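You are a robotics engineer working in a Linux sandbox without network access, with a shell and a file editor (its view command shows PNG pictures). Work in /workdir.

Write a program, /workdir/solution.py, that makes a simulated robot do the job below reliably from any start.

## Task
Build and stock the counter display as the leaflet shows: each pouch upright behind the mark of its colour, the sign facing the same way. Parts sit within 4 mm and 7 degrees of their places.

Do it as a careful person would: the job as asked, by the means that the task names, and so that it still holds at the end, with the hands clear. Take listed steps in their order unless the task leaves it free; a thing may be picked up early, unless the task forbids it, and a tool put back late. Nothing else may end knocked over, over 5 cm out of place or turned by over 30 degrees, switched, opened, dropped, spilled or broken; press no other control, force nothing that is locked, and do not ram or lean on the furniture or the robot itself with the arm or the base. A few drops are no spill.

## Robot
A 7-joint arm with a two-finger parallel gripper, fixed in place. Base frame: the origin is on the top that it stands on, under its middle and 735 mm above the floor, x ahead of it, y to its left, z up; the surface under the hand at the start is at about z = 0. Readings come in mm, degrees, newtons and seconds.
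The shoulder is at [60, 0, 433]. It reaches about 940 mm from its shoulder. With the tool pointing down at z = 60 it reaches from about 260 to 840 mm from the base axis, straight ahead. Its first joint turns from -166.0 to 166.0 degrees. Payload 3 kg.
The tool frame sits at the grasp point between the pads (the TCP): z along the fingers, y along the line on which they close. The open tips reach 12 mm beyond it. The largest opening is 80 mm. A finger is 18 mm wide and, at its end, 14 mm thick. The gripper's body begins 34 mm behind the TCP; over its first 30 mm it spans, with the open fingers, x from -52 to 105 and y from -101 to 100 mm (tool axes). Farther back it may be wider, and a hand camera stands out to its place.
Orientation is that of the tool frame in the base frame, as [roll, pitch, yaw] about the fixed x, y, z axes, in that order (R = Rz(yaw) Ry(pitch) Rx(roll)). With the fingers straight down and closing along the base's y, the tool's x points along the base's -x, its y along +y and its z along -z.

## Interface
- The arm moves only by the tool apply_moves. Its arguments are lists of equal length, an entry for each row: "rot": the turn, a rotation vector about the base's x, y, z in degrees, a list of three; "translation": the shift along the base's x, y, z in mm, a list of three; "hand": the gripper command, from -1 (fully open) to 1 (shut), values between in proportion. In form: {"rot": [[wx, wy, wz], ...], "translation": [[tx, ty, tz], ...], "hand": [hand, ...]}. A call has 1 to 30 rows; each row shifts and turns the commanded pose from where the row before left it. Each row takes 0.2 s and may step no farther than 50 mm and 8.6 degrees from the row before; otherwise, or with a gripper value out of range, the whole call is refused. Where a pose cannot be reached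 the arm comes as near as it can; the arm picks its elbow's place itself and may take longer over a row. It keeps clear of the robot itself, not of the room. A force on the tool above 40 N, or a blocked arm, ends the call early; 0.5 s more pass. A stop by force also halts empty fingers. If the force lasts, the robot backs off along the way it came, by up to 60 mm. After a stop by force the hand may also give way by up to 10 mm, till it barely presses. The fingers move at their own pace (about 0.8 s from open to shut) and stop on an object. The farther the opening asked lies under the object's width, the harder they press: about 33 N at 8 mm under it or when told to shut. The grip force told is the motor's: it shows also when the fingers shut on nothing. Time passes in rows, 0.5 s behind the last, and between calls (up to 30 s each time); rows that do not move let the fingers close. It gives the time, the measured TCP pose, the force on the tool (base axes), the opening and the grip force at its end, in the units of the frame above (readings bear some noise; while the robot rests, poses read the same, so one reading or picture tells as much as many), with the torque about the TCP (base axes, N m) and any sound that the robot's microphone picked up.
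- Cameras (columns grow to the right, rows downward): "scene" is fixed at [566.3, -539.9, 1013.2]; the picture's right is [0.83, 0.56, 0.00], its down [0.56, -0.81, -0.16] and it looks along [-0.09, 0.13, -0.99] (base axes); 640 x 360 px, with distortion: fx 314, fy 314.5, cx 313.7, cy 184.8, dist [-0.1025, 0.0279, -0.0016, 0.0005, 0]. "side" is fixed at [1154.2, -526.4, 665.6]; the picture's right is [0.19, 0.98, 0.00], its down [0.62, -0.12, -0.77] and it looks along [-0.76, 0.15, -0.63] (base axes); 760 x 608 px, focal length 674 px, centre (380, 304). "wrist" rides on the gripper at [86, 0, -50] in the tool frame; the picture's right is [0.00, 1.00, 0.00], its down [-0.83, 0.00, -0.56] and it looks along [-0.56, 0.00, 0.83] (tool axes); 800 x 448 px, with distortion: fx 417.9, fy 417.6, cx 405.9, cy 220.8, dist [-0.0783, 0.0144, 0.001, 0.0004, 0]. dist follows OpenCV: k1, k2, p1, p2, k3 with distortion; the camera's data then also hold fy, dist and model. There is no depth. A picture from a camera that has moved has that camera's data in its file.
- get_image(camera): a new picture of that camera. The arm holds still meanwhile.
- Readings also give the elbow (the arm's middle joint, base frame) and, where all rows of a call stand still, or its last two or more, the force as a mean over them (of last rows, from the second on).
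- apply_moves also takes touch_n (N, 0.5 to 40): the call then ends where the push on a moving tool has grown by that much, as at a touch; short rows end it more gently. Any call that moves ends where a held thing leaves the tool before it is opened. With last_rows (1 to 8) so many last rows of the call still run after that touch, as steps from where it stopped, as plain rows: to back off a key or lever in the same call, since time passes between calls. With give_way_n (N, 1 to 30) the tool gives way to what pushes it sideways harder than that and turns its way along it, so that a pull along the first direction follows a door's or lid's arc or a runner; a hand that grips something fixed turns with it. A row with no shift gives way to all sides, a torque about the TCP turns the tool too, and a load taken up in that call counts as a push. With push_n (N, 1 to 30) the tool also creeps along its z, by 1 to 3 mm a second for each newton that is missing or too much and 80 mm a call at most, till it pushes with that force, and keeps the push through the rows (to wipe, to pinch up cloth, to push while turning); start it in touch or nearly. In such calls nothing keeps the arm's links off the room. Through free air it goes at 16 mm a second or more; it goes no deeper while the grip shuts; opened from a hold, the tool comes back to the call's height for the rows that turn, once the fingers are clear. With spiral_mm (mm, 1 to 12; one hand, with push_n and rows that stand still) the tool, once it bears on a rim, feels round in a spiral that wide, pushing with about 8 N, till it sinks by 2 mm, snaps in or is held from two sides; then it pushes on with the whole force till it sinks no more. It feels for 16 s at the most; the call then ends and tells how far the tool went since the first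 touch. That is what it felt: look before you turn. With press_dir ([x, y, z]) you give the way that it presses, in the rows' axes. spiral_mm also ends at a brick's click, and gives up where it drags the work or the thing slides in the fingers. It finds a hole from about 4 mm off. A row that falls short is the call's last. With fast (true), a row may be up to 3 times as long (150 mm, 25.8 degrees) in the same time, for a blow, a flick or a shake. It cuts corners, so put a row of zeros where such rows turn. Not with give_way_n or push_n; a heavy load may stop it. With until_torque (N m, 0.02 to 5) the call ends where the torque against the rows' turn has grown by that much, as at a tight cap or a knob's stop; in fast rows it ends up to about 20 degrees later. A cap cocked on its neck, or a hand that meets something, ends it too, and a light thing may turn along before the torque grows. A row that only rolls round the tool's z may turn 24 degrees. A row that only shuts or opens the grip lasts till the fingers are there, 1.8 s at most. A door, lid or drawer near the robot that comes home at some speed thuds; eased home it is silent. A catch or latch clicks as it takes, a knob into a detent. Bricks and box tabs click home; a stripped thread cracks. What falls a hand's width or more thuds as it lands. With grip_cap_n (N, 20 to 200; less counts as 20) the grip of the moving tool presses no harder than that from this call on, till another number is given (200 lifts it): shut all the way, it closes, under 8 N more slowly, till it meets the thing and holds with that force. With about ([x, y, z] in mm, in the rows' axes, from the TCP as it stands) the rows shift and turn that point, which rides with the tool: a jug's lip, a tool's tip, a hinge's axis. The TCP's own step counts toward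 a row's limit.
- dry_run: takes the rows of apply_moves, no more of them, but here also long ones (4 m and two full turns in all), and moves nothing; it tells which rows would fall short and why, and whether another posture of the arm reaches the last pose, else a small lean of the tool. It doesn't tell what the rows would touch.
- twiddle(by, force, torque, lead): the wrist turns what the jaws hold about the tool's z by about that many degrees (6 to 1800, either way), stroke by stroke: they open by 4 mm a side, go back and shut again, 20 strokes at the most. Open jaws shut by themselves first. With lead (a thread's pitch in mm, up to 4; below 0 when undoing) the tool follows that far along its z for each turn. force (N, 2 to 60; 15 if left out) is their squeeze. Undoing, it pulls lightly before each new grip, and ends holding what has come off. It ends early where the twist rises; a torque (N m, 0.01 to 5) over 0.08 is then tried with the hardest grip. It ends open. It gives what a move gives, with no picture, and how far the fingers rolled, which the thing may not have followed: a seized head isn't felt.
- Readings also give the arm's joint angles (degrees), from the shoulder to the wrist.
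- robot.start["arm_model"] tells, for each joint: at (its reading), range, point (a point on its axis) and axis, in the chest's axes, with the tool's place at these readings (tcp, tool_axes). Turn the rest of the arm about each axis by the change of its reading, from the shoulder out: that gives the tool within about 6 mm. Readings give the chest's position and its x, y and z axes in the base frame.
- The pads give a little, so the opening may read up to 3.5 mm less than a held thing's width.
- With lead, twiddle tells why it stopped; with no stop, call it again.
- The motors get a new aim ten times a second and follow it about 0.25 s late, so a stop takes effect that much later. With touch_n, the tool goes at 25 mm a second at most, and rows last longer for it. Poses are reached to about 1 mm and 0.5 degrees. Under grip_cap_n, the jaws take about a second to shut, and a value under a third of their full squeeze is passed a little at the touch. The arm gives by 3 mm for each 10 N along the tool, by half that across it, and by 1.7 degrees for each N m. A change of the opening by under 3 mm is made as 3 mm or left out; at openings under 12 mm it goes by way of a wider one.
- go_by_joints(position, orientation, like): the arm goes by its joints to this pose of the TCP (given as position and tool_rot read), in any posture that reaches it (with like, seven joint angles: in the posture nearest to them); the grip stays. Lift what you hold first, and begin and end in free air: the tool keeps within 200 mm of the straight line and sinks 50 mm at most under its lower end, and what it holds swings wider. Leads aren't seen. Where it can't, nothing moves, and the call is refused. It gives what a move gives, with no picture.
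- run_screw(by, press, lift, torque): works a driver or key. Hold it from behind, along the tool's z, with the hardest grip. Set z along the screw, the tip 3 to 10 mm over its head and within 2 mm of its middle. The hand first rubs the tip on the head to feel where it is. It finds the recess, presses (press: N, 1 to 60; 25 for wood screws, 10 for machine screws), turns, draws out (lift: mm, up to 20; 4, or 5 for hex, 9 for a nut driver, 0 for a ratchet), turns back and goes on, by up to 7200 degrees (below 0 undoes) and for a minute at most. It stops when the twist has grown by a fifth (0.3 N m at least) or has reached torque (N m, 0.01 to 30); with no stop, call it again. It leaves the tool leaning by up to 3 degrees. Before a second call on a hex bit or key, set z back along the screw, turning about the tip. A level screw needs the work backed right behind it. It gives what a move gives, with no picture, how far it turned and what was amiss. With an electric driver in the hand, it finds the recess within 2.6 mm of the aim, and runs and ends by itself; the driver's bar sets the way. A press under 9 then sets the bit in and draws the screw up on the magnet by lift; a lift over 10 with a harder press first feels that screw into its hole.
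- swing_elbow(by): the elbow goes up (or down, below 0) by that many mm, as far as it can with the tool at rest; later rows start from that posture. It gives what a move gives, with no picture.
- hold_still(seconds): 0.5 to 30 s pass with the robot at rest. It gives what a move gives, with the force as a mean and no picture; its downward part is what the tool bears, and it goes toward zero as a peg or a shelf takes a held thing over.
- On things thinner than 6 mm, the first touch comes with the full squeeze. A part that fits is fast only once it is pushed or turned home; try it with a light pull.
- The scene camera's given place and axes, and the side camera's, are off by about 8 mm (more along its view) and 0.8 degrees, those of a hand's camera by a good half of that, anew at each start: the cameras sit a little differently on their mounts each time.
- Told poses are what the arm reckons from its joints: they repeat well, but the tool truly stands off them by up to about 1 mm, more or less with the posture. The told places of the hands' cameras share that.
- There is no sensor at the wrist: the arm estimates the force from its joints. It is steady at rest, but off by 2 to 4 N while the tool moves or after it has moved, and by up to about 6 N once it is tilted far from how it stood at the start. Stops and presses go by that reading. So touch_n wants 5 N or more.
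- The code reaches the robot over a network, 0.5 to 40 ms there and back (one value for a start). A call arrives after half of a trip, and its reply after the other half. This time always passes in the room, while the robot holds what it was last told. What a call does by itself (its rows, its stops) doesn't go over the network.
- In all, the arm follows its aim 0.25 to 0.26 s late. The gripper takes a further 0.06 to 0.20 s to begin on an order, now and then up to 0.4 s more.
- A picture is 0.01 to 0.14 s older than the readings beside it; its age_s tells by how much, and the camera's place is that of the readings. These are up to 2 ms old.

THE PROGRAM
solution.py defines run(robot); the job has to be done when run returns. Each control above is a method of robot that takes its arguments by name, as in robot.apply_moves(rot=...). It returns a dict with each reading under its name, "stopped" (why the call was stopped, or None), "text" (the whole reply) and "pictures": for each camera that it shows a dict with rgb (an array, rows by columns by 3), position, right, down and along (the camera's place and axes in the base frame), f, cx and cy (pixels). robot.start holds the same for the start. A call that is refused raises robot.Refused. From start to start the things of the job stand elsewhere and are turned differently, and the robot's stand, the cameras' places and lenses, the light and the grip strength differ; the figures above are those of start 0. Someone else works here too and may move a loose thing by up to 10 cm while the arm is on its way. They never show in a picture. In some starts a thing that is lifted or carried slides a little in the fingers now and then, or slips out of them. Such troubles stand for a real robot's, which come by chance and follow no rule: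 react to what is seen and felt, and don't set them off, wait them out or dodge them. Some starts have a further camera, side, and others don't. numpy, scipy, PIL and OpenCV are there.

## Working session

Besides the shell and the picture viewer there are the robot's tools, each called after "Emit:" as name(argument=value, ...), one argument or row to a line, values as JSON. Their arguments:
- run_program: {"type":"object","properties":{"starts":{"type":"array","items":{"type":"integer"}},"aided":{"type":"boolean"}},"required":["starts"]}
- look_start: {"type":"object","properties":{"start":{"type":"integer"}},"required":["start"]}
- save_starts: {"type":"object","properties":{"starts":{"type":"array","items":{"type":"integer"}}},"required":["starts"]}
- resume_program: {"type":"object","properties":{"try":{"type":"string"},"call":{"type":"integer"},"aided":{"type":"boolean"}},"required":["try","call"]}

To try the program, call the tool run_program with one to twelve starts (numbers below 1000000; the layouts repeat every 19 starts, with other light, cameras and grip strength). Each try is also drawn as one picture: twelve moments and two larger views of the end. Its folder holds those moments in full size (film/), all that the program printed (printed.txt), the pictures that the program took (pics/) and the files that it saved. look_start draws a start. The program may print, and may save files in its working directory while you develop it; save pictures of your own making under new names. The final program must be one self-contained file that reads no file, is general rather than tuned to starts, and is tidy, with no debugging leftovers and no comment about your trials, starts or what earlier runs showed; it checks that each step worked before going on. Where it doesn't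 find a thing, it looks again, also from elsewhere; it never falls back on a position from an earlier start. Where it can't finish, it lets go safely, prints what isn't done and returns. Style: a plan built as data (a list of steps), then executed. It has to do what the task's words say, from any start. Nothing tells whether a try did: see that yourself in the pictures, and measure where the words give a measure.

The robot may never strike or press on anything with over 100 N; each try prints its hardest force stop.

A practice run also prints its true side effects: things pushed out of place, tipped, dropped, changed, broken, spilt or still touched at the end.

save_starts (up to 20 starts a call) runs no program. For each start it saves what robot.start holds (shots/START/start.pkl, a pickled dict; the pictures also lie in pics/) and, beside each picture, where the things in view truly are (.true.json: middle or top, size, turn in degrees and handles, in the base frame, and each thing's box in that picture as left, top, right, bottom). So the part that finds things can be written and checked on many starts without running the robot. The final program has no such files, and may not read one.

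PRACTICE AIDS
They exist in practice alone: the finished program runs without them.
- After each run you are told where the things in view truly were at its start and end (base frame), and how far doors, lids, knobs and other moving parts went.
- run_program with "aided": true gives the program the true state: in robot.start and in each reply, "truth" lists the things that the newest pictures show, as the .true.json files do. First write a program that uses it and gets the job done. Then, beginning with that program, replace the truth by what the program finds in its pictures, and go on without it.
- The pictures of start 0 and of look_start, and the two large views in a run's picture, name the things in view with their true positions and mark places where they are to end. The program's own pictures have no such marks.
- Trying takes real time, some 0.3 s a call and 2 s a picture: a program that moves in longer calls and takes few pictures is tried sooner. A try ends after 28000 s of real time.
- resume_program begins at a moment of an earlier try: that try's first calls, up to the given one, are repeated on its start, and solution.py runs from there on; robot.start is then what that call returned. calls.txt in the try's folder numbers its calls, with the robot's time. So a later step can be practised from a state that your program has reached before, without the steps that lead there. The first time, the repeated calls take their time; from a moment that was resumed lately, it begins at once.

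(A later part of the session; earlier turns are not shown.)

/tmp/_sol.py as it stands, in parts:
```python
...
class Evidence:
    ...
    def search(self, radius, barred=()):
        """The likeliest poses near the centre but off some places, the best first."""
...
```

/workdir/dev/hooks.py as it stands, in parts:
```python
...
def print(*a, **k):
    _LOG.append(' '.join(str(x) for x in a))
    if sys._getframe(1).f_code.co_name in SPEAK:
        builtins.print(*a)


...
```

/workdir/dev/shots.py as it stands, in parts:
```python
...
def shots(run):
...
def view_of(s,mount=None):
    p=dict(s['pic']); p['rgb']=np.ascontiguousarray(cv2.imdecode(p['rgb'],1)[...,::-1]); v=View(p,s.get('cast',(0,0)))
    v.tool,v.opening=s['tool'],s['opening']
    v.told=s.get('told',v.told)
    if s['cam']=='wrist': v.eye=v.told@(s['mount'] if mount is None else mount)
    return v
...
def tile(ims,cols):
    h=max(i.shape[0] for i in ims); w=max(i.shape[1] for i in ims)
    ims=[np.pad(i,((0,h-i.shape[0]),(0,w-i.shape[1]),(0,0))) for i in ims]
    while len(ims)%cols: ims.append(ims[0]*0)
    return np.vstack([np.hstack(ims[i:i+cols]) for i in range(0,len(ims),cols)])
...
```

```bash
cd /workdir; for s in 323 343; do echo == $s; grep "mount" runs/050_start$s/log.txt | cut -c1-200; awk '/select left side/{f=1} f' runs/050_start$s/log.txt | grep -v "EVENT held" | head -75 | cut -c1-190; done
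```

```text
== 323
    mount [-4.74  1.07  0.4   0.37  0.45 -0.7 ] quality 1.00 views 9 base [ 480.69 -293.28   -0.21   -0.14    0.05   81.87]
[62] t=131.4 select left side
[62] t=131.4 select left side
    grasp [ 0.   4.  95.5] z [ 0.    0.37 -0.93] x [0.   0.93 0.37] lean [0. 0. 0.] cost 2.5 at [ 242.6  -210.79    6.  ] seat [-95.2   0.   10. ] width 5.5 cpu 2.6
[62] t=131.4 take left side
    fit fit ['side'] v[19, 20] d=[-0.11 -0.17  0.3   0.03  0.02  0.1 ] s=0.82 n=493 ends=0.79 w=2
    fit fit ['side'] v[21] d=[-0.36  0.9   0.21 -0.11  0.05 -0.03] s=0.92 n=153 ends=0.86 w=1
    fit measure_grip ['side'] v[22] d=[-0.16  0.05 -0.02 -0.15  0.06 -0.05] s=0.93 n=75 ends=0.88 w=1
[83] t=193.0 seat left side
    fit measure_grip ['side'] v[23] d=[-0.15 -0.15 -0.03  0.06  0.27  0.02] s=0.80 n=70 ends=0.80 w=1
    fit fit ['base'] v[23] d=[ 0.69 -0.15 -0.12 -0.08 -0.02 -0.01] s=0.98 n=319 ends=0.99 w=1
    fit measure_grip ['side'] v[24] d=[-0.01 -0.11 -0.    0.12  0.21 -0.12] s=0.67 n=70 ends=0.69 w=1
    fit measure_grip ['side'] v[24] d=[ 0.17 -0.38 -0.24  0.23  0.55  0.05] s=0.63 n=57 ends=0.57 w=1
    fit measure_grip ['side'] v[24] d=[ 0.16 -0.2  -0.2   0.23  0.55 -0.16] s=0.58 n=66 ends=0.52 w=1
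    fit fit ['base'] v[24] d=[ 0.03  0.06 -0.21 -0.14 -0.16  0.05] s=0.96 n=337 ends=0.98 w=1
  [93] apply_moves t=206.9 p=[457.7, -386.0, 122.6] F=[0.1, 0.4, 1.2] o=5.4 j=[-42, 37, -1, 112, -12, 46, -23] stop=stopped in row 3: the force on the tool changed by as much a []
    fit measure_grip ['side'] v[25] d=[-0.5   0.01 -0.11 -0.23  0.23 -0.08] s=0.71 n=78 ends=0.55 w=1
    fit measure_grip ['side'] v[25] d=[ 1.25 -0.41  2.66  0.2   1.95 -0.06] s=0.54 n=94 ends=0.24 w=1
    fit measure_grip ['side'] v[25] d=[-0.26  0.01  2.09 -0.18  0.76  0.03] s=0.58 n=75 ends=0.47 w=1
    fit fit ['base'] v[25] d=[ 0.31 -0.18 -0.24 -0.16 -0.48  0.06] s=0.91 n=293 ends=0.97 w=1
  [102] apply_moves t=214.7 p=[456.9, -386.9, 122.0] F=[0.8, -0.7, 0.8] o=5.4 j=[-42, 37, -1, 113, -12, 45, -24] stop=stopped in row 4: the force on the tool changed by as much a []
    fit measure_grip ['side'] v[26] d=[ 0.11 -0.32  0.05 -0.4   0.39 -0.19] s=0.63 n=94 ends=0.73 w=1
    fit measure_grip ['side'] v[26] d=[-0.34 -0.01 -2.55 -0.15  1.04 -0.01] s=0.74 n=67 ends=0.74 w=1
    fit measure_grip ['side'] v[26] d=[ 0.1  -0.72 -1.36  0.03  1.6   0.63] s=0.74 n=61 ends=0.70 w=1
    fit fit ['base'] v[26] d=[-0.36  0.   -0.18 -0.3  -0.17 -0.02] s=0.97 n=297 ends=0.98 w=1
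  [112] apply_moves t=223.1 p=[457.6, -386.1, 121.6] F=[0.3, -1.9, -0.4] o=5.4 j=[-42, 37, -1, 113, -12, 44, -24] stop=stopped in row 4: the force on the tool changed by as much a []
    fit measure_grip ['side'] v[27] d=[-0.13 -0.27 -0.02  0.2   0.24  0.22] s=0.70 n=60 ends=0.60 w=1
    fit measure_grip ['side'] v[27] d=[-0.05 -0.34 -0.4   0.27  0.31  0.23] s=0.77 n=79 ends=0.62 w=1
    fit measure_grip ['side'] v[27] d=[-0.13 -0.35  0.39  0.26  0.24  0.23] s=0.70 n=61 ends=0.60 w=1
    fit fit ['base'] v[27] d=[-0.26  0.06 -0.04 -0.17 -0.22 -0.08] s=0.98 n=297 ends=0.98 w=1
  [118] apply_moves t=230.9 p=[461.5, -386.7, 105.4] F=[0.1, -0.7, 0.9] o=5.4 j=[-40, 41, -2, 108, -13, 49, -23] stop=stopped in row 14: the force on the tool changed by as much  []
    fit measure_grip ['side'] v[28] d=[ 0.13  0.25  0.03 -0.13  0.23 -0.03] s=0.81 n=84 ends=0.60 w=1
    fit fit ['base'] v[28] d=[-0.56  1.91  0.1  -0.17 -0.09 -0.94] s=0.96 n=306 ends=0.98 w=1
[120] t=231.9 release
[122] t=234.8 inspect
    fit fit ['base'] v[29, 30] d=[-0.57  0.43 -0.34 -0.04  0.06 -0.02] s=0.96 n=461 ends=0.99 w=2
    fit fit ['base'] v[29] d=[-0.03 -0.04 -0.2  -0.    0.05  0.02] s=0.97 n=330 ends=0.99 w=1
    fit fit ['base'] v[30] d=[ 0.17  0.16 -0.03 -0.01  0.    0.02] s=0.95 n=126 ends=0.93 w=1
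    fit judge ['side'] v[29, 30] d=[-0.57  1.86  0.29 -0.14 -0.19 -0.84] s=0.83 n=336 ends=0.85 w=2
[132] t=248.0 select right side
[132] t=248.0 select right side
    grasp [ 0.    4.   95.86] z [ 0.    0.48 -0.87] x [0.   0.87 0.48] lean [0. 0. 0.] cost 4.3 at [ 152.34 -216.84    5.76] seat [95.2  0.  10. ] width 5.5 cpu 0.4
[132] t=248.0 take right side
    fit fit ['side'] v[31, 32] d=[ 0.29 -0.76  0.46 -0.02 -0.   -0.1 ] s=0.82 n=453 ends=0.77 w=2
    fit fit ['side'] v[33] d=[-0.55  0.85  0.52 -0.27  0.07 -0.42] s=0.91 n=150 ends=0.85 w=1
    fit measure_grip ['side'] v[34] d=[-0.47  0.43  0.6   0.17  0.1  -0.32] s=0.86 n=72 ends=0.85 w=1
[153] t=280.7 seat right side
    fit measure_grip ['side'] v[35] d=[ 0.24 -0.69 -0.56  0.1   0.11  0.47] s=0.89 n=69 ends=0.87 w=1
    fit fit ['base'] v[35] d=[-0.21 -0.66 -0.31  0.03  0.02 -0.05] s=0.85 n=211 ends=0.96 w=1
    fit measure_grip ['side'] v[36] d=[ 0.19  0.03 -0.6   0.08  0.06 -0.09] s=0.59 n=69 ends=0.43 w=1
    fit measure_grip ['side'] v[36] d=[ 0.   -0.04 -0.65 -0.    0.17 -0.03] s=0.46 n=61 ends=0.31 w=1
    fit measure_grip ['side'] v[36] d=[-3.74 -0.7  -1.39  0.69 -2.91 -0.07] s=0.76 n=72 ends=0.75 w=1
    fit fit ['base'] v[36] d=[ 0.08  0.29 -0.43 -0.25  0.17 -0.05] s=0.94 n=347 ends=0.96 w=1
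  [164] apply_moves t=294.9 p=[481.6, -196.3, 122.0] F=[2.5, 0.4, 2.0] o=5.4 j=[-23, 32, 0, 123, -8, 52, -9] stop=stopped in row 3: the force on the tool changed by as much a []
    fit measure_grip ['side'] v[37] d=[-0.48 -0.13 -0.1   0.22 -0.3   0.26] s=0.70 n=73 ends=0.69 w=1
    fit measure_grip ['side'] v[37] d=[-0.25 -0.39 -2.47  0.09 -0.31  0.02] s=0.93 n=91 ends=0.84 w=1
    fit measure_grip ['side'] v[37] d=[-0.47 -0.33 -0.3   0.19 -0.31  0.03] s=0.74 n=70 ends=0.69 w=1
    fit fit ['base'] v[37] d=[ 0.1   0.06  0.   -0.3   0.06 -0.01] s=0.94 n=308 ends=0.95 w=1
  [172] apply_moves t=301.7 p=[480.0, -195.0, 120.5] F=[1.8, 0.1, 1.9] o=5.4 j=[-23, 32, 0, 122, -8, 52, -9] stop=stopped in row 4: the force on the tool changed by as much a []
    fit measure_grip ['side'] v[38] d=[ 0.04 -0.87  0.23  0.57  0.3   0.24] s=0.65 n=97 ends=0.27 w=1
    fit measure_grip ['side'] v[38] d=[ 0.31 -0.97  4.32  0.67  0.05 -0.3 ] s=0.73 n=77 ends=0.31 w=1
    fit measure_grip ['side'] v[38] d=[-6.29 -0.33  1.21  1.05 -3.61  0.38] s=0.66 n=57 ends=0.69 w=1
    fit fit ['base'] v[38] d=[ 0.2  -0.02 -0.14 -0.19  0.13  0.  ] s=0.95 n=287 ends=0.96 w=1
  [189] apply_moves t=314.9 p=[482.3, -194.2, 120.6] F=[1.2, -0.2, 0.9] o=5.4 j=[-23, 32, 0, 122, -7, 52, -10] stop=stopped in row 3: the force on the tool changed by as much a []
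    fit measure_grip ['side'] v[39] d=[ 0.25 -1.62  0.04  0.75 -0.08  0.65] s=0.78 n=45 ends=0.25 w=1
    fit fit ['base'] v[39] d=[-0.11 -0.09 -0.09 -0.25  0.07  0.01] s=0.95 n=310 ends=0.95 w=1
  [195] apply_moves t=319.8 p=[481.2, -194.6, 120.4] F=[1.4, -1.1, 0.9] o=5.4 j=[-23, 32, 0, 123, -7, 52, -10] stop=stopped in row 4: the force on the tool changed by as much a []
    fit measure_grip ['side'] v[40] d=[-0.07 -1.96 -0.14  0.84 -0.17  0.82] s=0.58 n=66 ends=0.39 w=1
    fit measure_grip ['side'] v[40] d=[ 0.23 -1.9   1.14  1.12 -0.75  0.08] s=0.68 n=48 ends=0.17 w=1
    fit measure_grip ['side'] v[40] d=[ 7.6  -1.18  3.16 -0.68  4.77  0.38] s=0.57 n=72 ends=0.60 w=1
    fit fit ['base'] v[40] d=[-0.18  0.23 -0.33 -0.26  0.16  0.03] s=0.99 n=268 ends=0.95 w=1
  [201] apply_moves t=325.0 p=[481.2, -193.5, 121.5] F=[1.0, -0.9, 0.5] o=5.4 j=[-23, 33, 0, 122, -7, 54, -10] stop=stopped in row 2: the force on the tool changed by as much a []
    fit measure_grip ['side'] v[41] d=[-0.01 -0.52 -0.03  0.11 -0.02  0.28] s=0.74 n=41 ends=0.36 w=1
    fit measure_grip ['side'] v[41] d=[ 0.09 -0.52 -1.16  0.24  0.2   0.22] s=0.66 n=36 ends=0.20 w=1
    fit measure_grip ['side'] v[41] d=[ 1.81 -0.36  0.32  0.43  1.43 -0.24] s=0.65 n=40 ends=0.17 w=1
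    fit fit ['base'] v[41] d=[ 0.08 -0.08 -0.21 -0.26  0.11 -0.02] s=0.98 n=258 ends=0.95 w=1
== 343
    mount [-1.91  1.7  -3.34 -0.32 -0.16  0.08] quality 1.00 views 9 base [ 425.54 -285.54   -0.14   -0.02   -0.01   77.47]
[75] t=176.8 select left side
[75] t=176.8 select left side
    grasp [ 0.    4.   95.86] z [ 0.    0.48 -0.87] x [0.   0.87 0.48] lean [0. 0. 0.] cost 4.4 at [ 146.65 -217.29    5.96] seat [-95.2   0.   10. ] width 5.5 cpu 2.5
[75] t=176.8 take left side
    fit fit ['side'] v[23, 24] d=[-0.73  0.07  1.02  0.16 -0.11  0.14] s=0.83 n=458 ends=0.77 w=2
    fit fit ['side'] v[25] d=[-0.31  0.24  0.6  -0.05 -0.11 -0.21] s=0.94 n=162 ends=0.91 w=1
    fit measure_grip ['side'] v[26] d=[ 0.52 -0.07 -0.56  0.11  0.01 -0.11] s=0.88 n=73 ends=0.88 w=1
[96] t=225.1 seat left side
    fit measure_grip ['side'] v[27] d=[ 0.45 -0.23 -0.54  0.35  0.   -0.17] s=0.84 n=73 ends=0.85 w=1
    fit fit ['base'] v[27] d=[ 0.01 -0.43 -0.05  0.03 -0.13  0.06] s=0.99 n=230 ends=0.99 w=1
    fit measure_grip ['side'] v[28] d=[ 0.22 -0.07 -0.16 -0.07 -0.02 -0.04] s=0.82 n=73 ends=0.81 w=1
    fit fit ['base'] v[28] d=[ 0.22 -0.2  -0.15 -0.18 -0.18 -0.05] s=0.98 n=314 ends=0.98 w=1
  [109] apply_moves t=243.1 p=[400.3, -377.6, 106.2] F=[-0.3, 0.7, 0.7] o=5.7 j=[-43, 39, -1, 113, -17, 55, -18] stop=stopped in row 14: the force on the tool changed by as much  []
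    fit measure_grip ['side'] v[29] d=[ 0.48  0.14 -0.57  0.34 -0.01 -0.46] s=0.86 n=108 ends=0.75 w=1
    fit fit ['base'] v[29] d=[-0.18  1.2  -0.21 -0.22 -0.26 -0.46] s=0.99 n=229 ends=0.97 w=1
[111] t=244.1 release
[113] t=246.9 inspect
    fit fit ['base'] v[30, 31] d=[-0.15  0.58 -0.06 -0.01 -0.07 -0.08] s=0.97 n=438 ends=0.98 w=2
    fit fit ['base'] v[30] d=[-0.12 -0.    0.19  0.01  0.01 -0.  ] s=0.98 n=301 ends=0.99 w=1
    fit fit ['base'] v[31] d=[ 0.09  0.06 -0.02 -0.01 -0.    0.  ] s=0.97 n=127 ends=0.91 w=1
    fit judge ['side'] v[30, 31] d=[-0.08  0.08  0.07 -0.13 -0.23 -0.6 ] s=0.85 n=333 ends=0.88 w=2
[123] t=259.9 select right side
[123] t=259.9 select right side
    grasp [ 0.    4.   95.86] z [ 0.    0.48 -0.87] x [0.   0.87 0.48] lean [0. 0. 0.] cost 5.2 at [  56.26 -220.08    6.1 ] seat [95.2  0.  10. ] width 5.5 cpu 0.6
[123] t=259.9 take right side
    fit fit ['side'] v[32, 33] d=[-0.52  0.11  0.35 -0.01  0.09 -0.22] s=0.87 n=449 ends=0.82 w=2
    fit fit ['side'] v[34] d=[-0.2  -0.13  0.43  0.06 -0.08 -0.08] s=0.88 n=177 ends=0.87 w=1
    fit measure_grip ['side'] v[35] d=[-0.48 -0.02  0.21  0.07  0.01  0.14] s=0.83 n=126 ends=0.84 w=1
[144] t=290.5 seat right side
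    fit measure_grip ['side'] v[36] d=[-0.24 -0.05 -0.06 -0.04  0.06  0.15] s=0.73 n=86 ends=0.63 w=1
    fit measure_grip ['side'] v[36] d=[-0.2  -0.15  0.47 -0.05  0.05  0.05] s=0.72 n=73 ends=0.67 w=1
    fit measure_grip ['side'] v[36] d=[-0.17 -0.15 -7.94 -0.05  0.05  0.04] s=0.77 n=65 ends=0.67 w=1
    fit fit ['base'] v[36] d=[-0.64 -0.44 -0.03  0.05 -0.04 -0.02] s=0.86 n=223 ends=0.97 w=1
    fit measure_grip ['side'] v[37] d=[ 0.42 -0.07 -1.04 -0.02  0.11 -0.07] s=0.60 n=72 ends=0.47 w=1
    fit measure_grip ['side'] v[37] d=[-0.06 -0.   -4.34  0.25  0.16 -0.75] s=0.73 n=68 ends=0.62 w=1
    fit measure_grip ['side'] v[37] d=[-0.19 -0.03  5.41 -0.04 -0.94 -0.06] s=0.68 n=53 ends=0.12 w=1
    fit fit ['base'] v[37] d=[-0.09 -0.13 -0.28 -0.29  0.18 -0.05] s=0.98 n=343 ends=0.96 w=1
  [158] apply_moves t=310.0 p=[442.1, -191.7, 106.5] F=[0.5, 0.1, 1.3] o=5.7 j=[-24, 31, 0, 128, -6, 49, -6] stop=stopped in row 13: the force on the tool changed by as much  []
    fit measure_grip ['side'] v[38] d=[ 0.05 -0.11  0.02  0.01  0.14  0.11] s=0.56 n=74 ends=0.40 w=1
    fit measure_grip ['side'] v[38] d=[-0.04 -0.04  1.34  0.37  0.04 -0.69] s=0.68 n=109 ends=0.44 w=1
    fit measure_grip ['side'] v[38] d=[ 7.64 -0.15 -2.4   0.28  4.01 -0.32] s=0.90 n=114 ends=0.78 w=1
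    fit fit ['base'] v[38] d=[ 0.38  0.52 -0.26 -0.29  0.14  0.12] s=1.00 n=241 ends=0.95 w=1
  [165] apply_moves t=317.4 p=[442.7, -191.4, 113.6] F=[-2.1, 1.3, 5.4] o=5.7 j=[-25, 28, 0, 133, -6, 41, -7] stop=stopped in row 6: the force on the tool changed by as much a []
    fit measure_grip ['side'] v[39] d=[ 0.48  0.09  0.38 -0.71 -0.36  0.38] s=0.67 n=42 ends=0.14 w=1
    fit measure_grip ['side'] v[39] d=[ 0.38  0.19 -2.87 -0.52 -2.84  0.6 ] s=0.71 n=75 ends=0.27 w=1
    fit measure_grip ['side'] v[39] d=[ 3.27  0.04 -1.72 -0.44  2.14  0.91] s=0.47 n=118 ends=0.35 w=1
    fit fit ['base'] v[39] d=[ 0.91 -1.95  0.12 -0.17  0.12 -0.98] s=0.96 n=318 ends=0.96 w=1
  [173] apply_moves t=325.2 p=[446.7, -191.2, 113.9] F=[-0.8, 0.9, 2.5] o=5.7 j=[-24, 28, -1, 132, -6, 42, -6] stop=stopped in row 6: the force on the tool changed by as much a []
    fit measure_grip ['side'] v[40] d=[ 0.84 -0.04  0.1  -0.74 -0.25  0.47] s=0.73 n=41 ends=0.14 w=1
    fit measure_grip ['side'] v[40] d=[-1.51  0.08  0.85 -0.21 -0.91  0.26] s=0.66 n=111 ends=0.65 w=1
    fit measure_grip ['side'] v[40] d=[ 4.79  0.62  0.4  -0.06  3.16 -0.48] s=0.74 n=75 ends=0.77 w=1
    fit fit ['base'] v[40] d=[ 0.48 -0.17 -0.06 -0.19  0.14  0.04] s=0.97 n=329 ends=0.97 w=1
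  [181] apply_moves t=332.9 p=[446.4, -191.1, 112.7] F=[-1.1, 1.1, 3.8] o=5.7 j=[-24, 28, -1, 132, -6, 42, -6] stop=stopped in row 6: the force on the tool changed by as much a []
    fit measure_grip ['side'] v[41] d=[-0.    0.16 -0.1  -0.21 -0.05  0.02] s=0.84 n=115 ends=0.69 w=1
    fit fit ['base'] v[41] d=[ 0.   -0.03 -0.41 -0.34  0.14 -0.01] s=0.99 n=317 ends=0.95 w=1
  [190] apply_moves t=340.4 p=[447.1, -190.9, 114.0] F=[-0.7, 0.6, 1.8] o=5.7 j=[-25, 27, -1, 134, -6, 38, -7] stop=stopped in row 4: the force on the tool changed by as much a []
  [191] apply_moves t=342.3 p=[447.4, -190.5, 112.3] F=[-0.2, -0.1, 3.4] o=5.7 j=[-24, 29, -1, 132, -6, 43, -6] stop=stopped in row 7: the force on the tool changed by as much a []
    fit measure_grip ['side'] v[42] d=[ 0.63  0.    0.46 -0.14 -0.42  0.07] s=0.78 n=48 ends=0.11 w=1
    fit fit ['base'] v[42] d=[ 0.5  -0.1  -0.24 -0.23  0.14  0.03] s=0.99 n=326 ends=0.97 w=1
Setback: the right side will not go in
    at setback: opening 5.7 tool [ 446.6 -190.5  114.4] call 194
[194] t=344.4 survey
    fit measure_grip ['side'] v[43] d=[-2.25  0.93 -0.32 -0.18 -1.18 -0.15] s=0.67 n=130 ends=0.70 w=1
    fit measure_grip ['side'] v[43] d=[-0.17  0.86 -6.83 -0.2  -1.22 -0.29] s=0.78 n=114 ends=0.85 w=1
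    fit measure_grip ['side'] v[43] d=[-3.65 -0.81  4.01 -0.25 -1.3  -0.22] s=0.46 n=72 ends=0.48 w=1
    fit spot_display ['base'] v[43] d=[-0.24  0.64 -0.16 -0.25  0.13  0.13] s=0.99 n=115 ends=0.98 w=1
    fit spot_display ['base'] v[43] d=[7.76 4.65 0.11 0.33 1.03 0.04] s=0.34 n=117 ends=0.30 w=1
    fit spot_display ['base'] v[43] d=[ 3.2   5.83  0.42 -0.52  0.11 -4.  ] s=0.42 n=206 ends=0.38 w=1
    fit spot_display ['base'] v[43] d=[ 5.23 -5.13  8.52  0.27 -0.32  9.01] s=0.35 n=318 ends=0.30 w=1
    fit spot_display ['base'] v[43] d=[-0.25  0.6  -0.13 -0.2   0.01  0.07] s=0.99 n=115 ends=0.98 w=1
    fit measure_grip ['side'] v[44] d=[ 0.15 -0.36 -0.07  0.21  0.07  0.13] s=0.74 n=113 ends=0.85 w=1
    fit measure_grip ['side'] v[44] d=[ 0.07  1.25 -0.04 -1.46  0.05  0.33] s=0.77 n=70 ends=0.74 w=1
    fit measure_grip ['side'] v[44] d=[ 0.07 -0.3   0.09  0.31  0.06  0.03] s=0.75 n=111 ends=0.84 w=1
    fit measure_grip ['side'] v[45] d=[-0.22  1.82  0.03 -1.02 -0.04  0.07] s=0.71 n=123 ends=0.71 w=1
    fit measure_grip ['side'] v[45] d=[ 0.    1.62 -0.56 -1.18 -0.04  0.44] s=0.77 n=111 ends=0.75 w=1
```

```bash
cd /workdir; cat > /tmp/v.py <<'E'
import sys; sys.path.insert(0,'/workdir/dev')
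from shots import *
ims=[]
for run,ns in (('050/323',(34,35,36,37,38)),('050/343',(35,36,37,38,39))):
    S=shots(run)
    for n in ns:
        v=view_of(S[n]); ims.append(cv2.resize(np.ascontiguousarray(v.rgb[:,250:560,::-1]),None,fx=1.25,fy=1.25,interpolation=cv2.INTER_CUBIC))
cv2.imwrite('/tmp/v.png',tile(ims,5))
E
python3 /tmp/v.py
```

```text
(no output)
```

View /tmp/v.png

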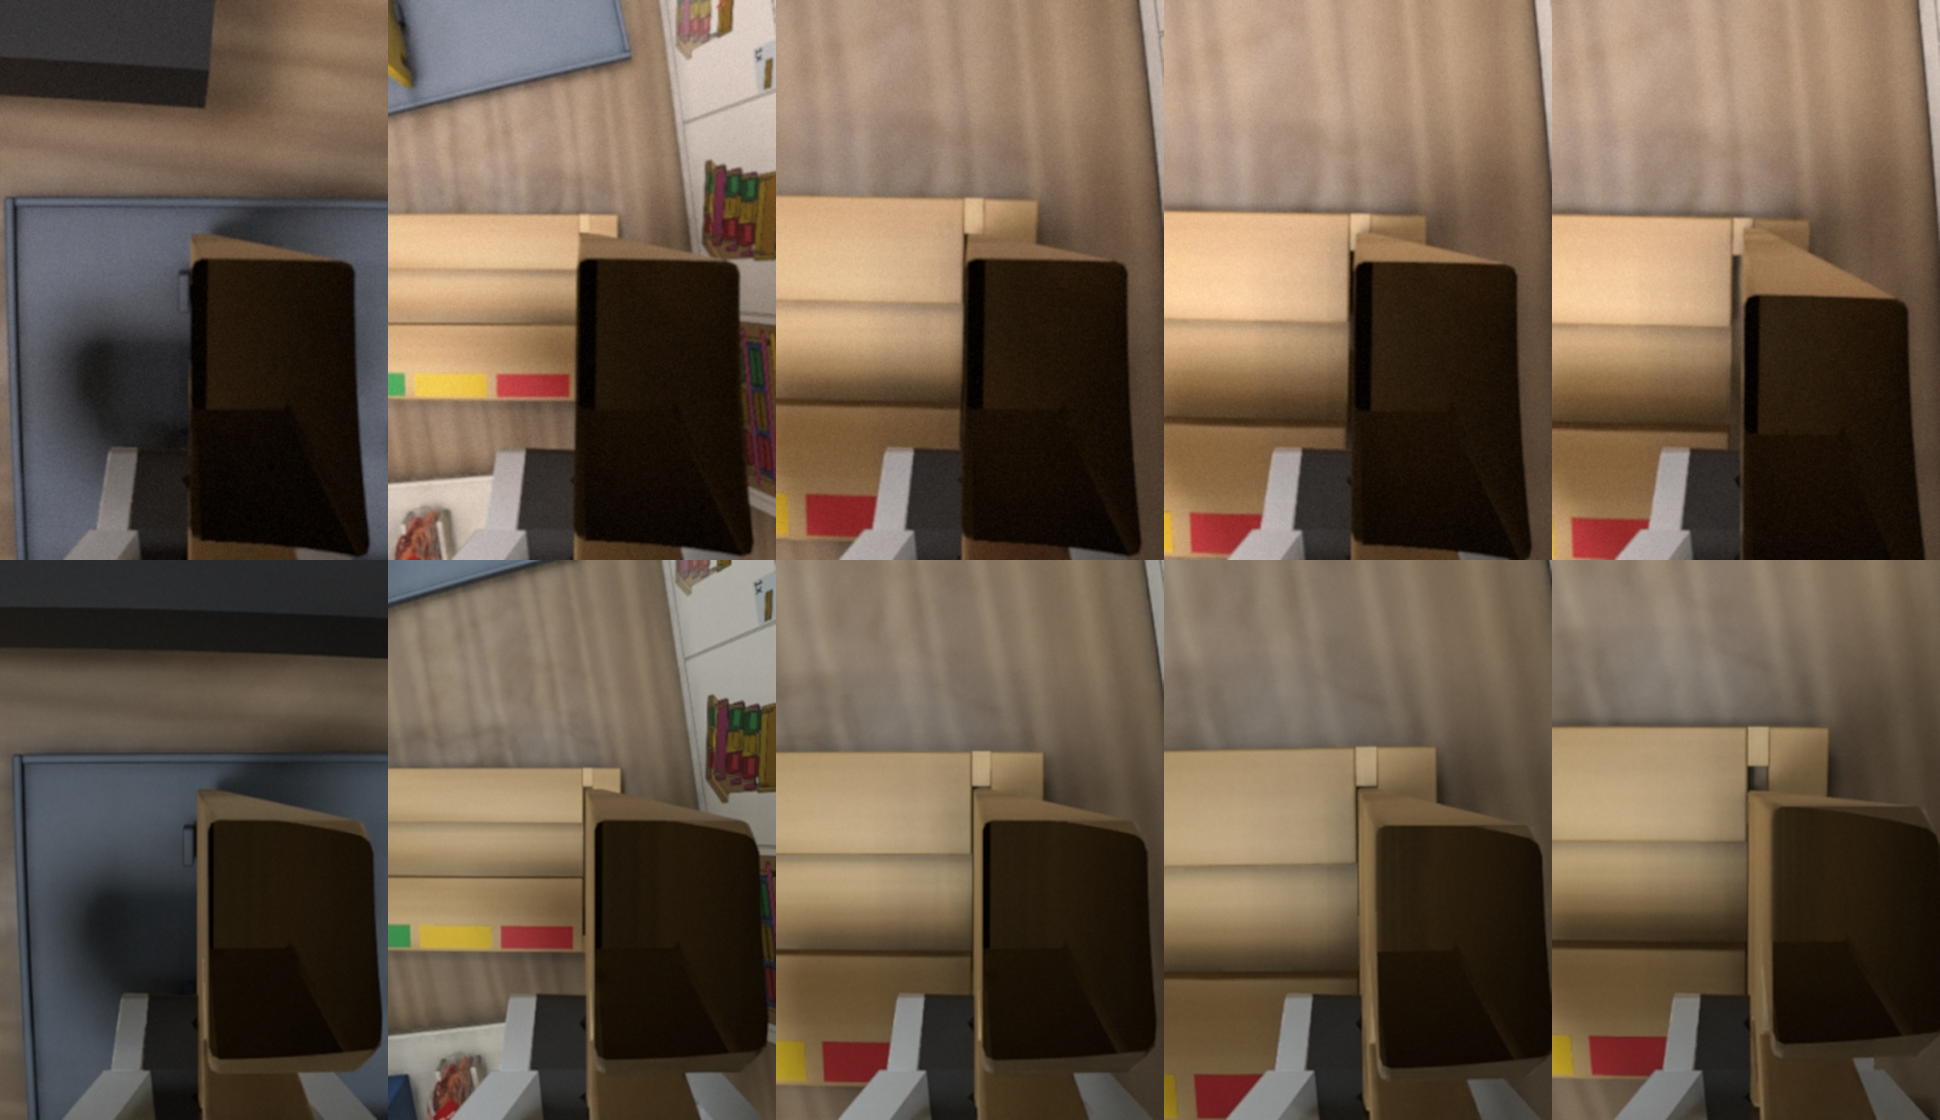

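```bash
cd /workdir; sed -n 1,215p src/40_planner.py
```

```text
# ---------------------------------------------------------------- grasps and paths

PALM = palm_shape()
STAND = Shape([box((-235, 165), (-145, 235), (62, 112)), box((-80, 158), (-90, 90), (100, 520))], spacing=10)


def cloud_of(things):
    """Points all over the things and the robot's own stand."""
    return np.vstack([STAND.skin] + [apply(thing.pose, thing.shape.skin) for thing in things])


def clearance(shape, place, cloud, enough):
    """The least distance of a shape from the cloud and the counter, up to enough."""
    low, high = shape.corners.min(0) - enough, shape.corners.max(0) + enough
    corners = apply(place, box(*zip(low, high)))
    cloud = cloud[((cloud > corners.min(0)) & (cloud < corners.max(0))).all(1)]
    local = apply(inv(place), cloud)
    local = local[((local > low) & (local < high)).all(1)]
    return min(enough, apply(place, shape.corners)[:, 2].min(), shape.distance(local).min(initial=enough))


def cramp(room):
    """The cost of having little clearance."""
    return max(0, 4.5 - room) / 2 + 4 * max(0, 2 - room)


class Hand:
    """The room taken by the hand, with its fingers at some opening, and by the thing that it holds."""

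    def __init__(self, opening, load=None, grip=None):
        self.solids = [(PALM, np.eye(4)), (finger_shape(round(opening)), np.eye(4))]
        if load is not None:
            self.solids.append((load.shape, inv(grip)))

    def room(self, tool, cloud, enough=12.0):
        return min(clearance(shape, tool @ place, cloud, enough) for shape, place in self.solids)

    def corners(self, tool):
        return np.concatenate([apply(tool @ place, shape.corners) for shape, place in self.solids], -2)

    def lowest(self, tool):
        return self.corners(tool)[..., 2].min(-1)

    def keeps_to(self, tool, target):
        """Whether the hand stays over its work: low down only close to it."""
        corners = self.corners(tool)
        aside = np.linalg.norm(corners[:, :2] - target[:2], axis=1)
        return (aside < np.where(corners[:, 2] > CRUISE - 15, 330, 150 + 0.3 * corners[:, 2])).all()


@dataclass
class Grasp:
    grip: np.ndarray            # the tool in the part's frame, once it is held
    width: float                # the opening then
    ajar: float                 # the opening with which the fingers go round the part
    depth: float                # how far the fingertips go past it
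    way: np.ndarray             # the direction from which the hand comes, in the part's frame
    lean: tuple = (0, 0, 0)     # the turn by which the pads lean against the part, in the tool's axes
    cost: float = 0.0
    spare: float = 0.0          # by how much the fingers may stop short
    seat: np.ndarray = None     # the part in the base's frame as it is let go; None if it is to be set down first

    def pick(self, place, back=0.0):
        return place @ shift(*back * self.way) @ self.grip @ shift(z=5) @ spin(*self.lean) @ shift(z=-5)

    def sway(self, place):
        """The shift that tips the part over its foot till it lies along leaning pads."""
        return shift(*(place - self.pick(place) @ inv(self.grip))[:2, 3])


@lru_cache(maxsize=None)
def grasps_of(kind):
    """The ways to hold a part by its upper edge, with the pads well on it and the palm clear of it; the best first."""
    pad = np.array([(x, 0, z) for x in np.linspace(-8, 8, 5) for z in np.linspace(-7, 11.5, 12)])
    skin, grasps = kind.shape.skin, []
    for (rank, hold), flip, pitch in product(enumerate(kind.holds), (0, 180), PITCHES):
        column = apply(shift(*hold) @ spin(z=kind.heading), box((-5, 5), (0,), np.arange(30, 170, 0.5)))
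        top = column[kind.shape.distance(column) < 0.01, 2].max()
        turn = hand_turn(kind.heading + flip, pitch)
        tip = apply(turn, box((-9, 9), (0,), (12,)))[:, 2].min()
        for lift in np.arange(0, kind.depth - 3.5, 3.5):
            grip = shift(*hold, top - kind.depth + lift - tip) @ turn
            covered = (kind.shape.distance(apply(grip, pad)) < 0.01).mean()
            if covered > 0.2 and PALM.distance(apply(inv(grip), skin)).min() > 4:
                cost = (pitch / 17) ** 2 + 0.08 * rank + 4 * (1 - covered) + 0.06 * lift + 8 * (covered < 0.33)
                cost += 0.1 * abs(hold[0]) * (kind is POUCH)
                hinge = kind.axes[:3, 0] @ grip[:3, :3]
                grasps += [Grasp(grip, kind.thickness, kind.ajar, kind.depth, np.array([0, 0, 1.0]), lean * hinge,
                                 cost + abs(lean) * (0.6 if kind is POUCH else 1.2)) for lean in LEANS]
    return sorted(grasps, key=lambda grasp: grasp.cost)


def laid(kind, place):
    """A part turned about its middle till its steepest axis is plumb."""
    axis = place[:3, np.abs(place[2, :3]).argmax()]
    turn = np.degrees(np.cross(axis, (0, 0, np.sign(axis[2]))))
    middle = shift(*apply(place, kind.shape.middle))
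    return middle @ spin(*turn) @ inv(middle) @ place


def grounded(kind, place):
    return shift(z=-apply(place, kind.shape.hull)[:, 2].min()) @ place


def rests(kind, grips):
    """For each stance, the part's pose over the origin and, for each grip, the cost of setting it down so."""
    for cost, x, y in kind.stances:
        corners = apply(spin(x, y), kind.shape.hull)
        rest = shift(*-apply(spin(x, y), kind.shape.middle)[:2], -corners[:, 2].min()) @ spin(x, y)
        rest = shift(z=12 * (cost == FLAT)) @ rest
        tools = rest @ grips
        pitch, low = 180 - tilt_of(tools), apply(tools, PALM.hull)[..., 2].min(1)
        yield rest, np.where((pitch < 95) & (low > 7) & (Hand(60).lowest(tools) > 4),
                             cost + (pitch / 55) ** 2 + np.maximum(0, 25 - low) / 8, np.inf)


def pinches_of(thing):
    """The ways to take a fallen part with the fingertips so that it can be set down better; the best first."""
    kind = thing.kind
    span, angle, flip, lean, aside, deep = box(range(len(kind.spans)), range(0, 360, 8), (0, 180),
                                               (0, 10, -10, 20, -20), (0, 5, -5), (0.5, 1.5, 3, 5, 8, 12)).T
    *centre, axis, width = np.array(kind.spans)[span.astype(int)].T
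    frames = nudge(np.c_[np.transpose(centre), np.array([(0, 0, 90), (0, 0, 0), (90, 0, 0)])[axis.astype(int)]])
    skew = width * np.abs(np.sin(np.radians(lean)))
    grips = frames @ nudges(4, angle) @ nudges(5, flip) @ nudges(3, lean)
    grips = grips @ nudges(0, aside) @ nudges(2, deep + skew / 2 - 12)
    pitch = 180 - tilt_of(thing.pose @ grips)
    chosen = np.flatnonzero((pitch < 50) & (deep + skew < 20) & ((width > 10) | (deep > 7) & (lean == 0)))
    chosen = chosen[Hand(0).lowest(thing.pose @ grips[chosen]) > 0.7]
    costs = (pitch / 28) ** 2 + (lean / 9) ** 2 + 0.08 * np.abs(aside) + 3 / (0.5 + deep)
    costs += (np.linalg.norm(np.transpose(centre) - kind.shape.middle, axis=1) / 90) ** 2
    costs = costs[chosen] + np.min([cost + IDLE * (rest[2, :3] @ thing.pose[2, :3] > 0.9 > rest[2, 2])
                                    for rest, cost in rests(kind, grips[chosen])], 0)
    for cost, i in sorted(zip(costs, chosen)):
        fingers, near = finger_shape(round(width[i] + 7)), apply(inv(grips[i]), kind.shape.skin)
        if np.isfinite(cost) and PALM.distance(near).min() > 4 and fingers.distance(near).min() > 0:
            yield Grasp(grips[i], width[i], min(80, width[i] + 16), 16 + deep[i], -grips[i][:3, 2],
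                        cost=cost, spare=deep[i] + 1)


class Planner:
    def __init__(self, kinematics):
        self.kinematics = kinematics

    def strains(self, tools, withdrawn, cloud):
        """The arm's strain in going to and fro between poses; inf where the wrist comes too close to something."""
        joints, strain = self.kinematics.solve(tools)
        fit = np.flatnonzero(np.isfinite(strain))
        if len(fit):
            wrists = self.kinematics.forward(joints[fit])[1][:, 5]
            room = np.minimum(cKDTree(cloud).query(wrists)[0], wrists[:, 2])
            farther = self.kinematics.solve(np.asarray(withdrawn)[fit], joints[fit])[1]
            strain[fit] = np.where(room > 90, np.maximum(strain[fit], farther), np.inf)
        return strain

    @staticmethod
    def seatings(grasp, step, base, cloud, least):
        """The ways to set a part that is held so into its seat with the hand clear of the display."""
        hand = Hand(step.kind.ajar - 3.5)
        for turn in (0, 180) if step.kind.reversible else (0,):
            seat = shift(*step.seat) @ spin(z=turn)
            room = hand.room(base @ shift(z=step.drops[-1]) @ seat @ grasp.grip, cloud)
            if room > least:
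                drop = next(drop for drop in step.drops if drop == step.drops[-1]
                            or hand.room(base @ shift(z=drop) @ seat @ grasp.grip, cloud) > 2)
                swing = 0.1 + 0.03 * abs(apply(grasp.grip, (0, 0, 7))[0])
                yield replace(grasp, seat=shift(z=drop) @ seat, cost=grasp.cost + swing * drop + cramp(room))

    def seatable(self, grasps, step, base, cloud, least=1.5):
        """Those of the grasps with which the arm can seat the part, with that in their costs."""
        grasps = [seating for grasp in grasps for seating in self.seatings(grasp, step, base, cloud, least)]
        seated = np.array([base @ grasp.seat @ grasp.grip for grasp in grasps])
        strains = self.strains(seated, shift(z=step.entry + 25) @ seated, cloud) if grasps else ()
        return [replace(grasp, cost=grasp.cost + strain) for grasp, strain in zip(grasps, strains) if strain < np.inf]

    def cheapest(self, grasps, place, cloud, failed, finish=list):
        """The best grasp that the arm reaches with the hand clear, unlike those that failed, or None."""
        grasps, best = iter(grasps), None
        for _ in range(40):
            batch = list(islice(grasps, 150))
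            if not batch or best and batch[0].cost > best.cost - 1:
                break
            picks = [grasp.pick(place) for grasp in batch]
            costs = self.strains(picks, [grasp.pick(place, grasp.depth + 18) for grasp in batch], cloud)
            costs += [grasp.cost + sum(6 * (np.linalg.norm(gap(grip, grasp.grip)) < 16) for grip in failed)
                      for grasp in batch]
            for i in np.argsort(costs):
                if costs[i] >= (best.cost - 0.5 if best else np.inf):
                    break
                grasp, hand = batch[i], Hand(batch[i].ajar)
                tools = picks[i], grasp.pick(place, grasp.depth + 18), grasp.sway(place) @ picks[i]
                room = min(hand.room(tool, cloud) for tool in tools[:2 + any(grasp.lean)])
                grasp = replace(grasp, cost=costs[i] + cramp(room + 3 * (grasp.spare > 0)))
                options = finish([grasp]) if room > 0.5 else []
                best = min(options + [best] * bool(best), key=lambda option: option.cost, default=None)
        return best

    def choose(self, thing, step, base, others, failed=()):
        """The best grasp that serves to take a part and to seat it or, failing that, to stand it up; or None."""
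        cloud, grasps = cloud_of(others), grasps_of(thing.kind)
        if thing.astray:
            grasps = (replace(grasp, ajar=grasp.ajar + 7) for grasp in grasps
                      if tilt_of(grasp.pick(thing.pose)) > 85 and Hand(20).lowest(grasp.pick(thing.pose)) > 1)
        best = self.cheapest(grasps, thing.pose, cloud, failed, lambda batch: self.seatable(batch, step, base, cloud))
        return best or self.cheapest(pinches_of(thing), thing.pose, cloud, failed) if thing.astray else best

    def parkings(self, part, grip, opening, base, ground, cloud):
        """Poses on bare counter where the held part can be let go, with their costs, the cheapest first.

        There should be room for it to topple, too.  ground holds points on the counter and how far each is from
        anything but bare counter.
        """
        points, free = ground
```

```bash
cd /workdir; cat > /tmp/g.py <<'E'
import re,glob,collections,numpy as np
R=collections.defaultdict(list)
for d in sorted(glob.glob('/workdir/runs/0[2-5]*_start*/log.txt')):
    if int(d.split('/')[3][:3])<26: continue
    L=open(d).read().split('\n'); cur=None; last=None
    for l in L:
        m=re.search(r'grasp \[(.*?)\] z \[(.*?)\] x \[(.*?)\].*cost ([\d.]+).*seat (\S+)',l)
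        if m and m[5]!='False':
            g=(float(m[4]),[round(float(x),2) for x in m[1].split()],[round(float(x),2) for x in m[2].split()],[round(float(x),2) for x in m[3].split()])
            last=g if last is None or g[0]<last[0] else last
        m=re.match(r'\[\d+\] t=\S+ (\w+) ?(.*)',l)
        if m:
            if m[1]=='take' and 'side' in m[2] and last:
                cur=dict(run=d.split('/')[3],hops=0,sup=[],loose=0); R[(last[1][1],round(np.degrees(np.arcsin(last[2][1]))),'back' if last[3][1]>0 else 'front')].append(cur); last=None
            elif m[1]=='take': last=None; cur=None
            elif m[1] in('release','survey'): cur=None
        if cur is not None:
            if 'force on the tool changed' in l: cur['hops']+=1
            m=re.search(r"measure_grip \['side'\] v\[(\d+)\].*s=([\d.]+) n=(\d+)",l)
            if m:
                if cur.get('v')!=m[1]: cur['sup'].append((float(m[2]),int(m[3])))
                cur['v']=m[1]
for k,v in sorted(R.items(),key=lambda kv:(kv[0][2],kv[0][0],kv[0][1])):
    s=np.array([x for c in v for x in c['sup'][:3]] or [(0,0)])
    print(k,len(v),'support %.2f n %.0f'%tuple(s.mean(0)),'stops',[c['hops'] for c in v])
E
python3 /tmp/g.py
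```

```text
(4.0, 15, 'back') 1 support 0.88 n 90 stops [1]
(4.0, 22, 'back') 55 support 0.92 n 90 stops [5, 3, 8, 1, 1, 0, 1, 1, 1, 2, 1, 1, 1, 1, 0, 1, 1, 0, 0, 3, 0, 0, 1, 0, 2, 3, 1, 5, 1, 1, 1, 0, 1, 2, 0, 1, 0, 0, 1, 1, 2, 0, 2, 1, 1, 0, 1, 1, 1, 2, 0, 1, 4, 1, 0]
(4.0, 29, 'back') 19 support 0.75 n 72 stops [6, 6, 0, 0, 0, 0, 1, 1, 1, 1, 2, 3, 1, 1, 0, 0, 5, 1, 6]
(12.0, 15, 'back') 4 support 0.93 n 91 stops [3, 1, 5, 1]
(12.0, 22, 'back') 2 support 0.87 n 65 stops [3, 0]
(42.0, 0, 'back') 39 support 0.95 n 81 stops [13, 10, 1, 1, 1, 3, 1, 1, 0, 0, 0, 1, 0, 3, 1, 0, 1, 0, 1, 0, 2, 1, 1, 1, 1, 1, 2, 1, 0, 1, 0, 1, 2, 1, 1, 1, 0, 0, 0]
(42.0, -15, 'front') 2 support 0.92 n 106 stops [2, 0]
(42.0, 0, 'front') 3 support 0.85 n 73 stops [3, 5, 0]
(42.0, 8, 'front') 2 support 0.84 n 56 stops [0, 4]
```

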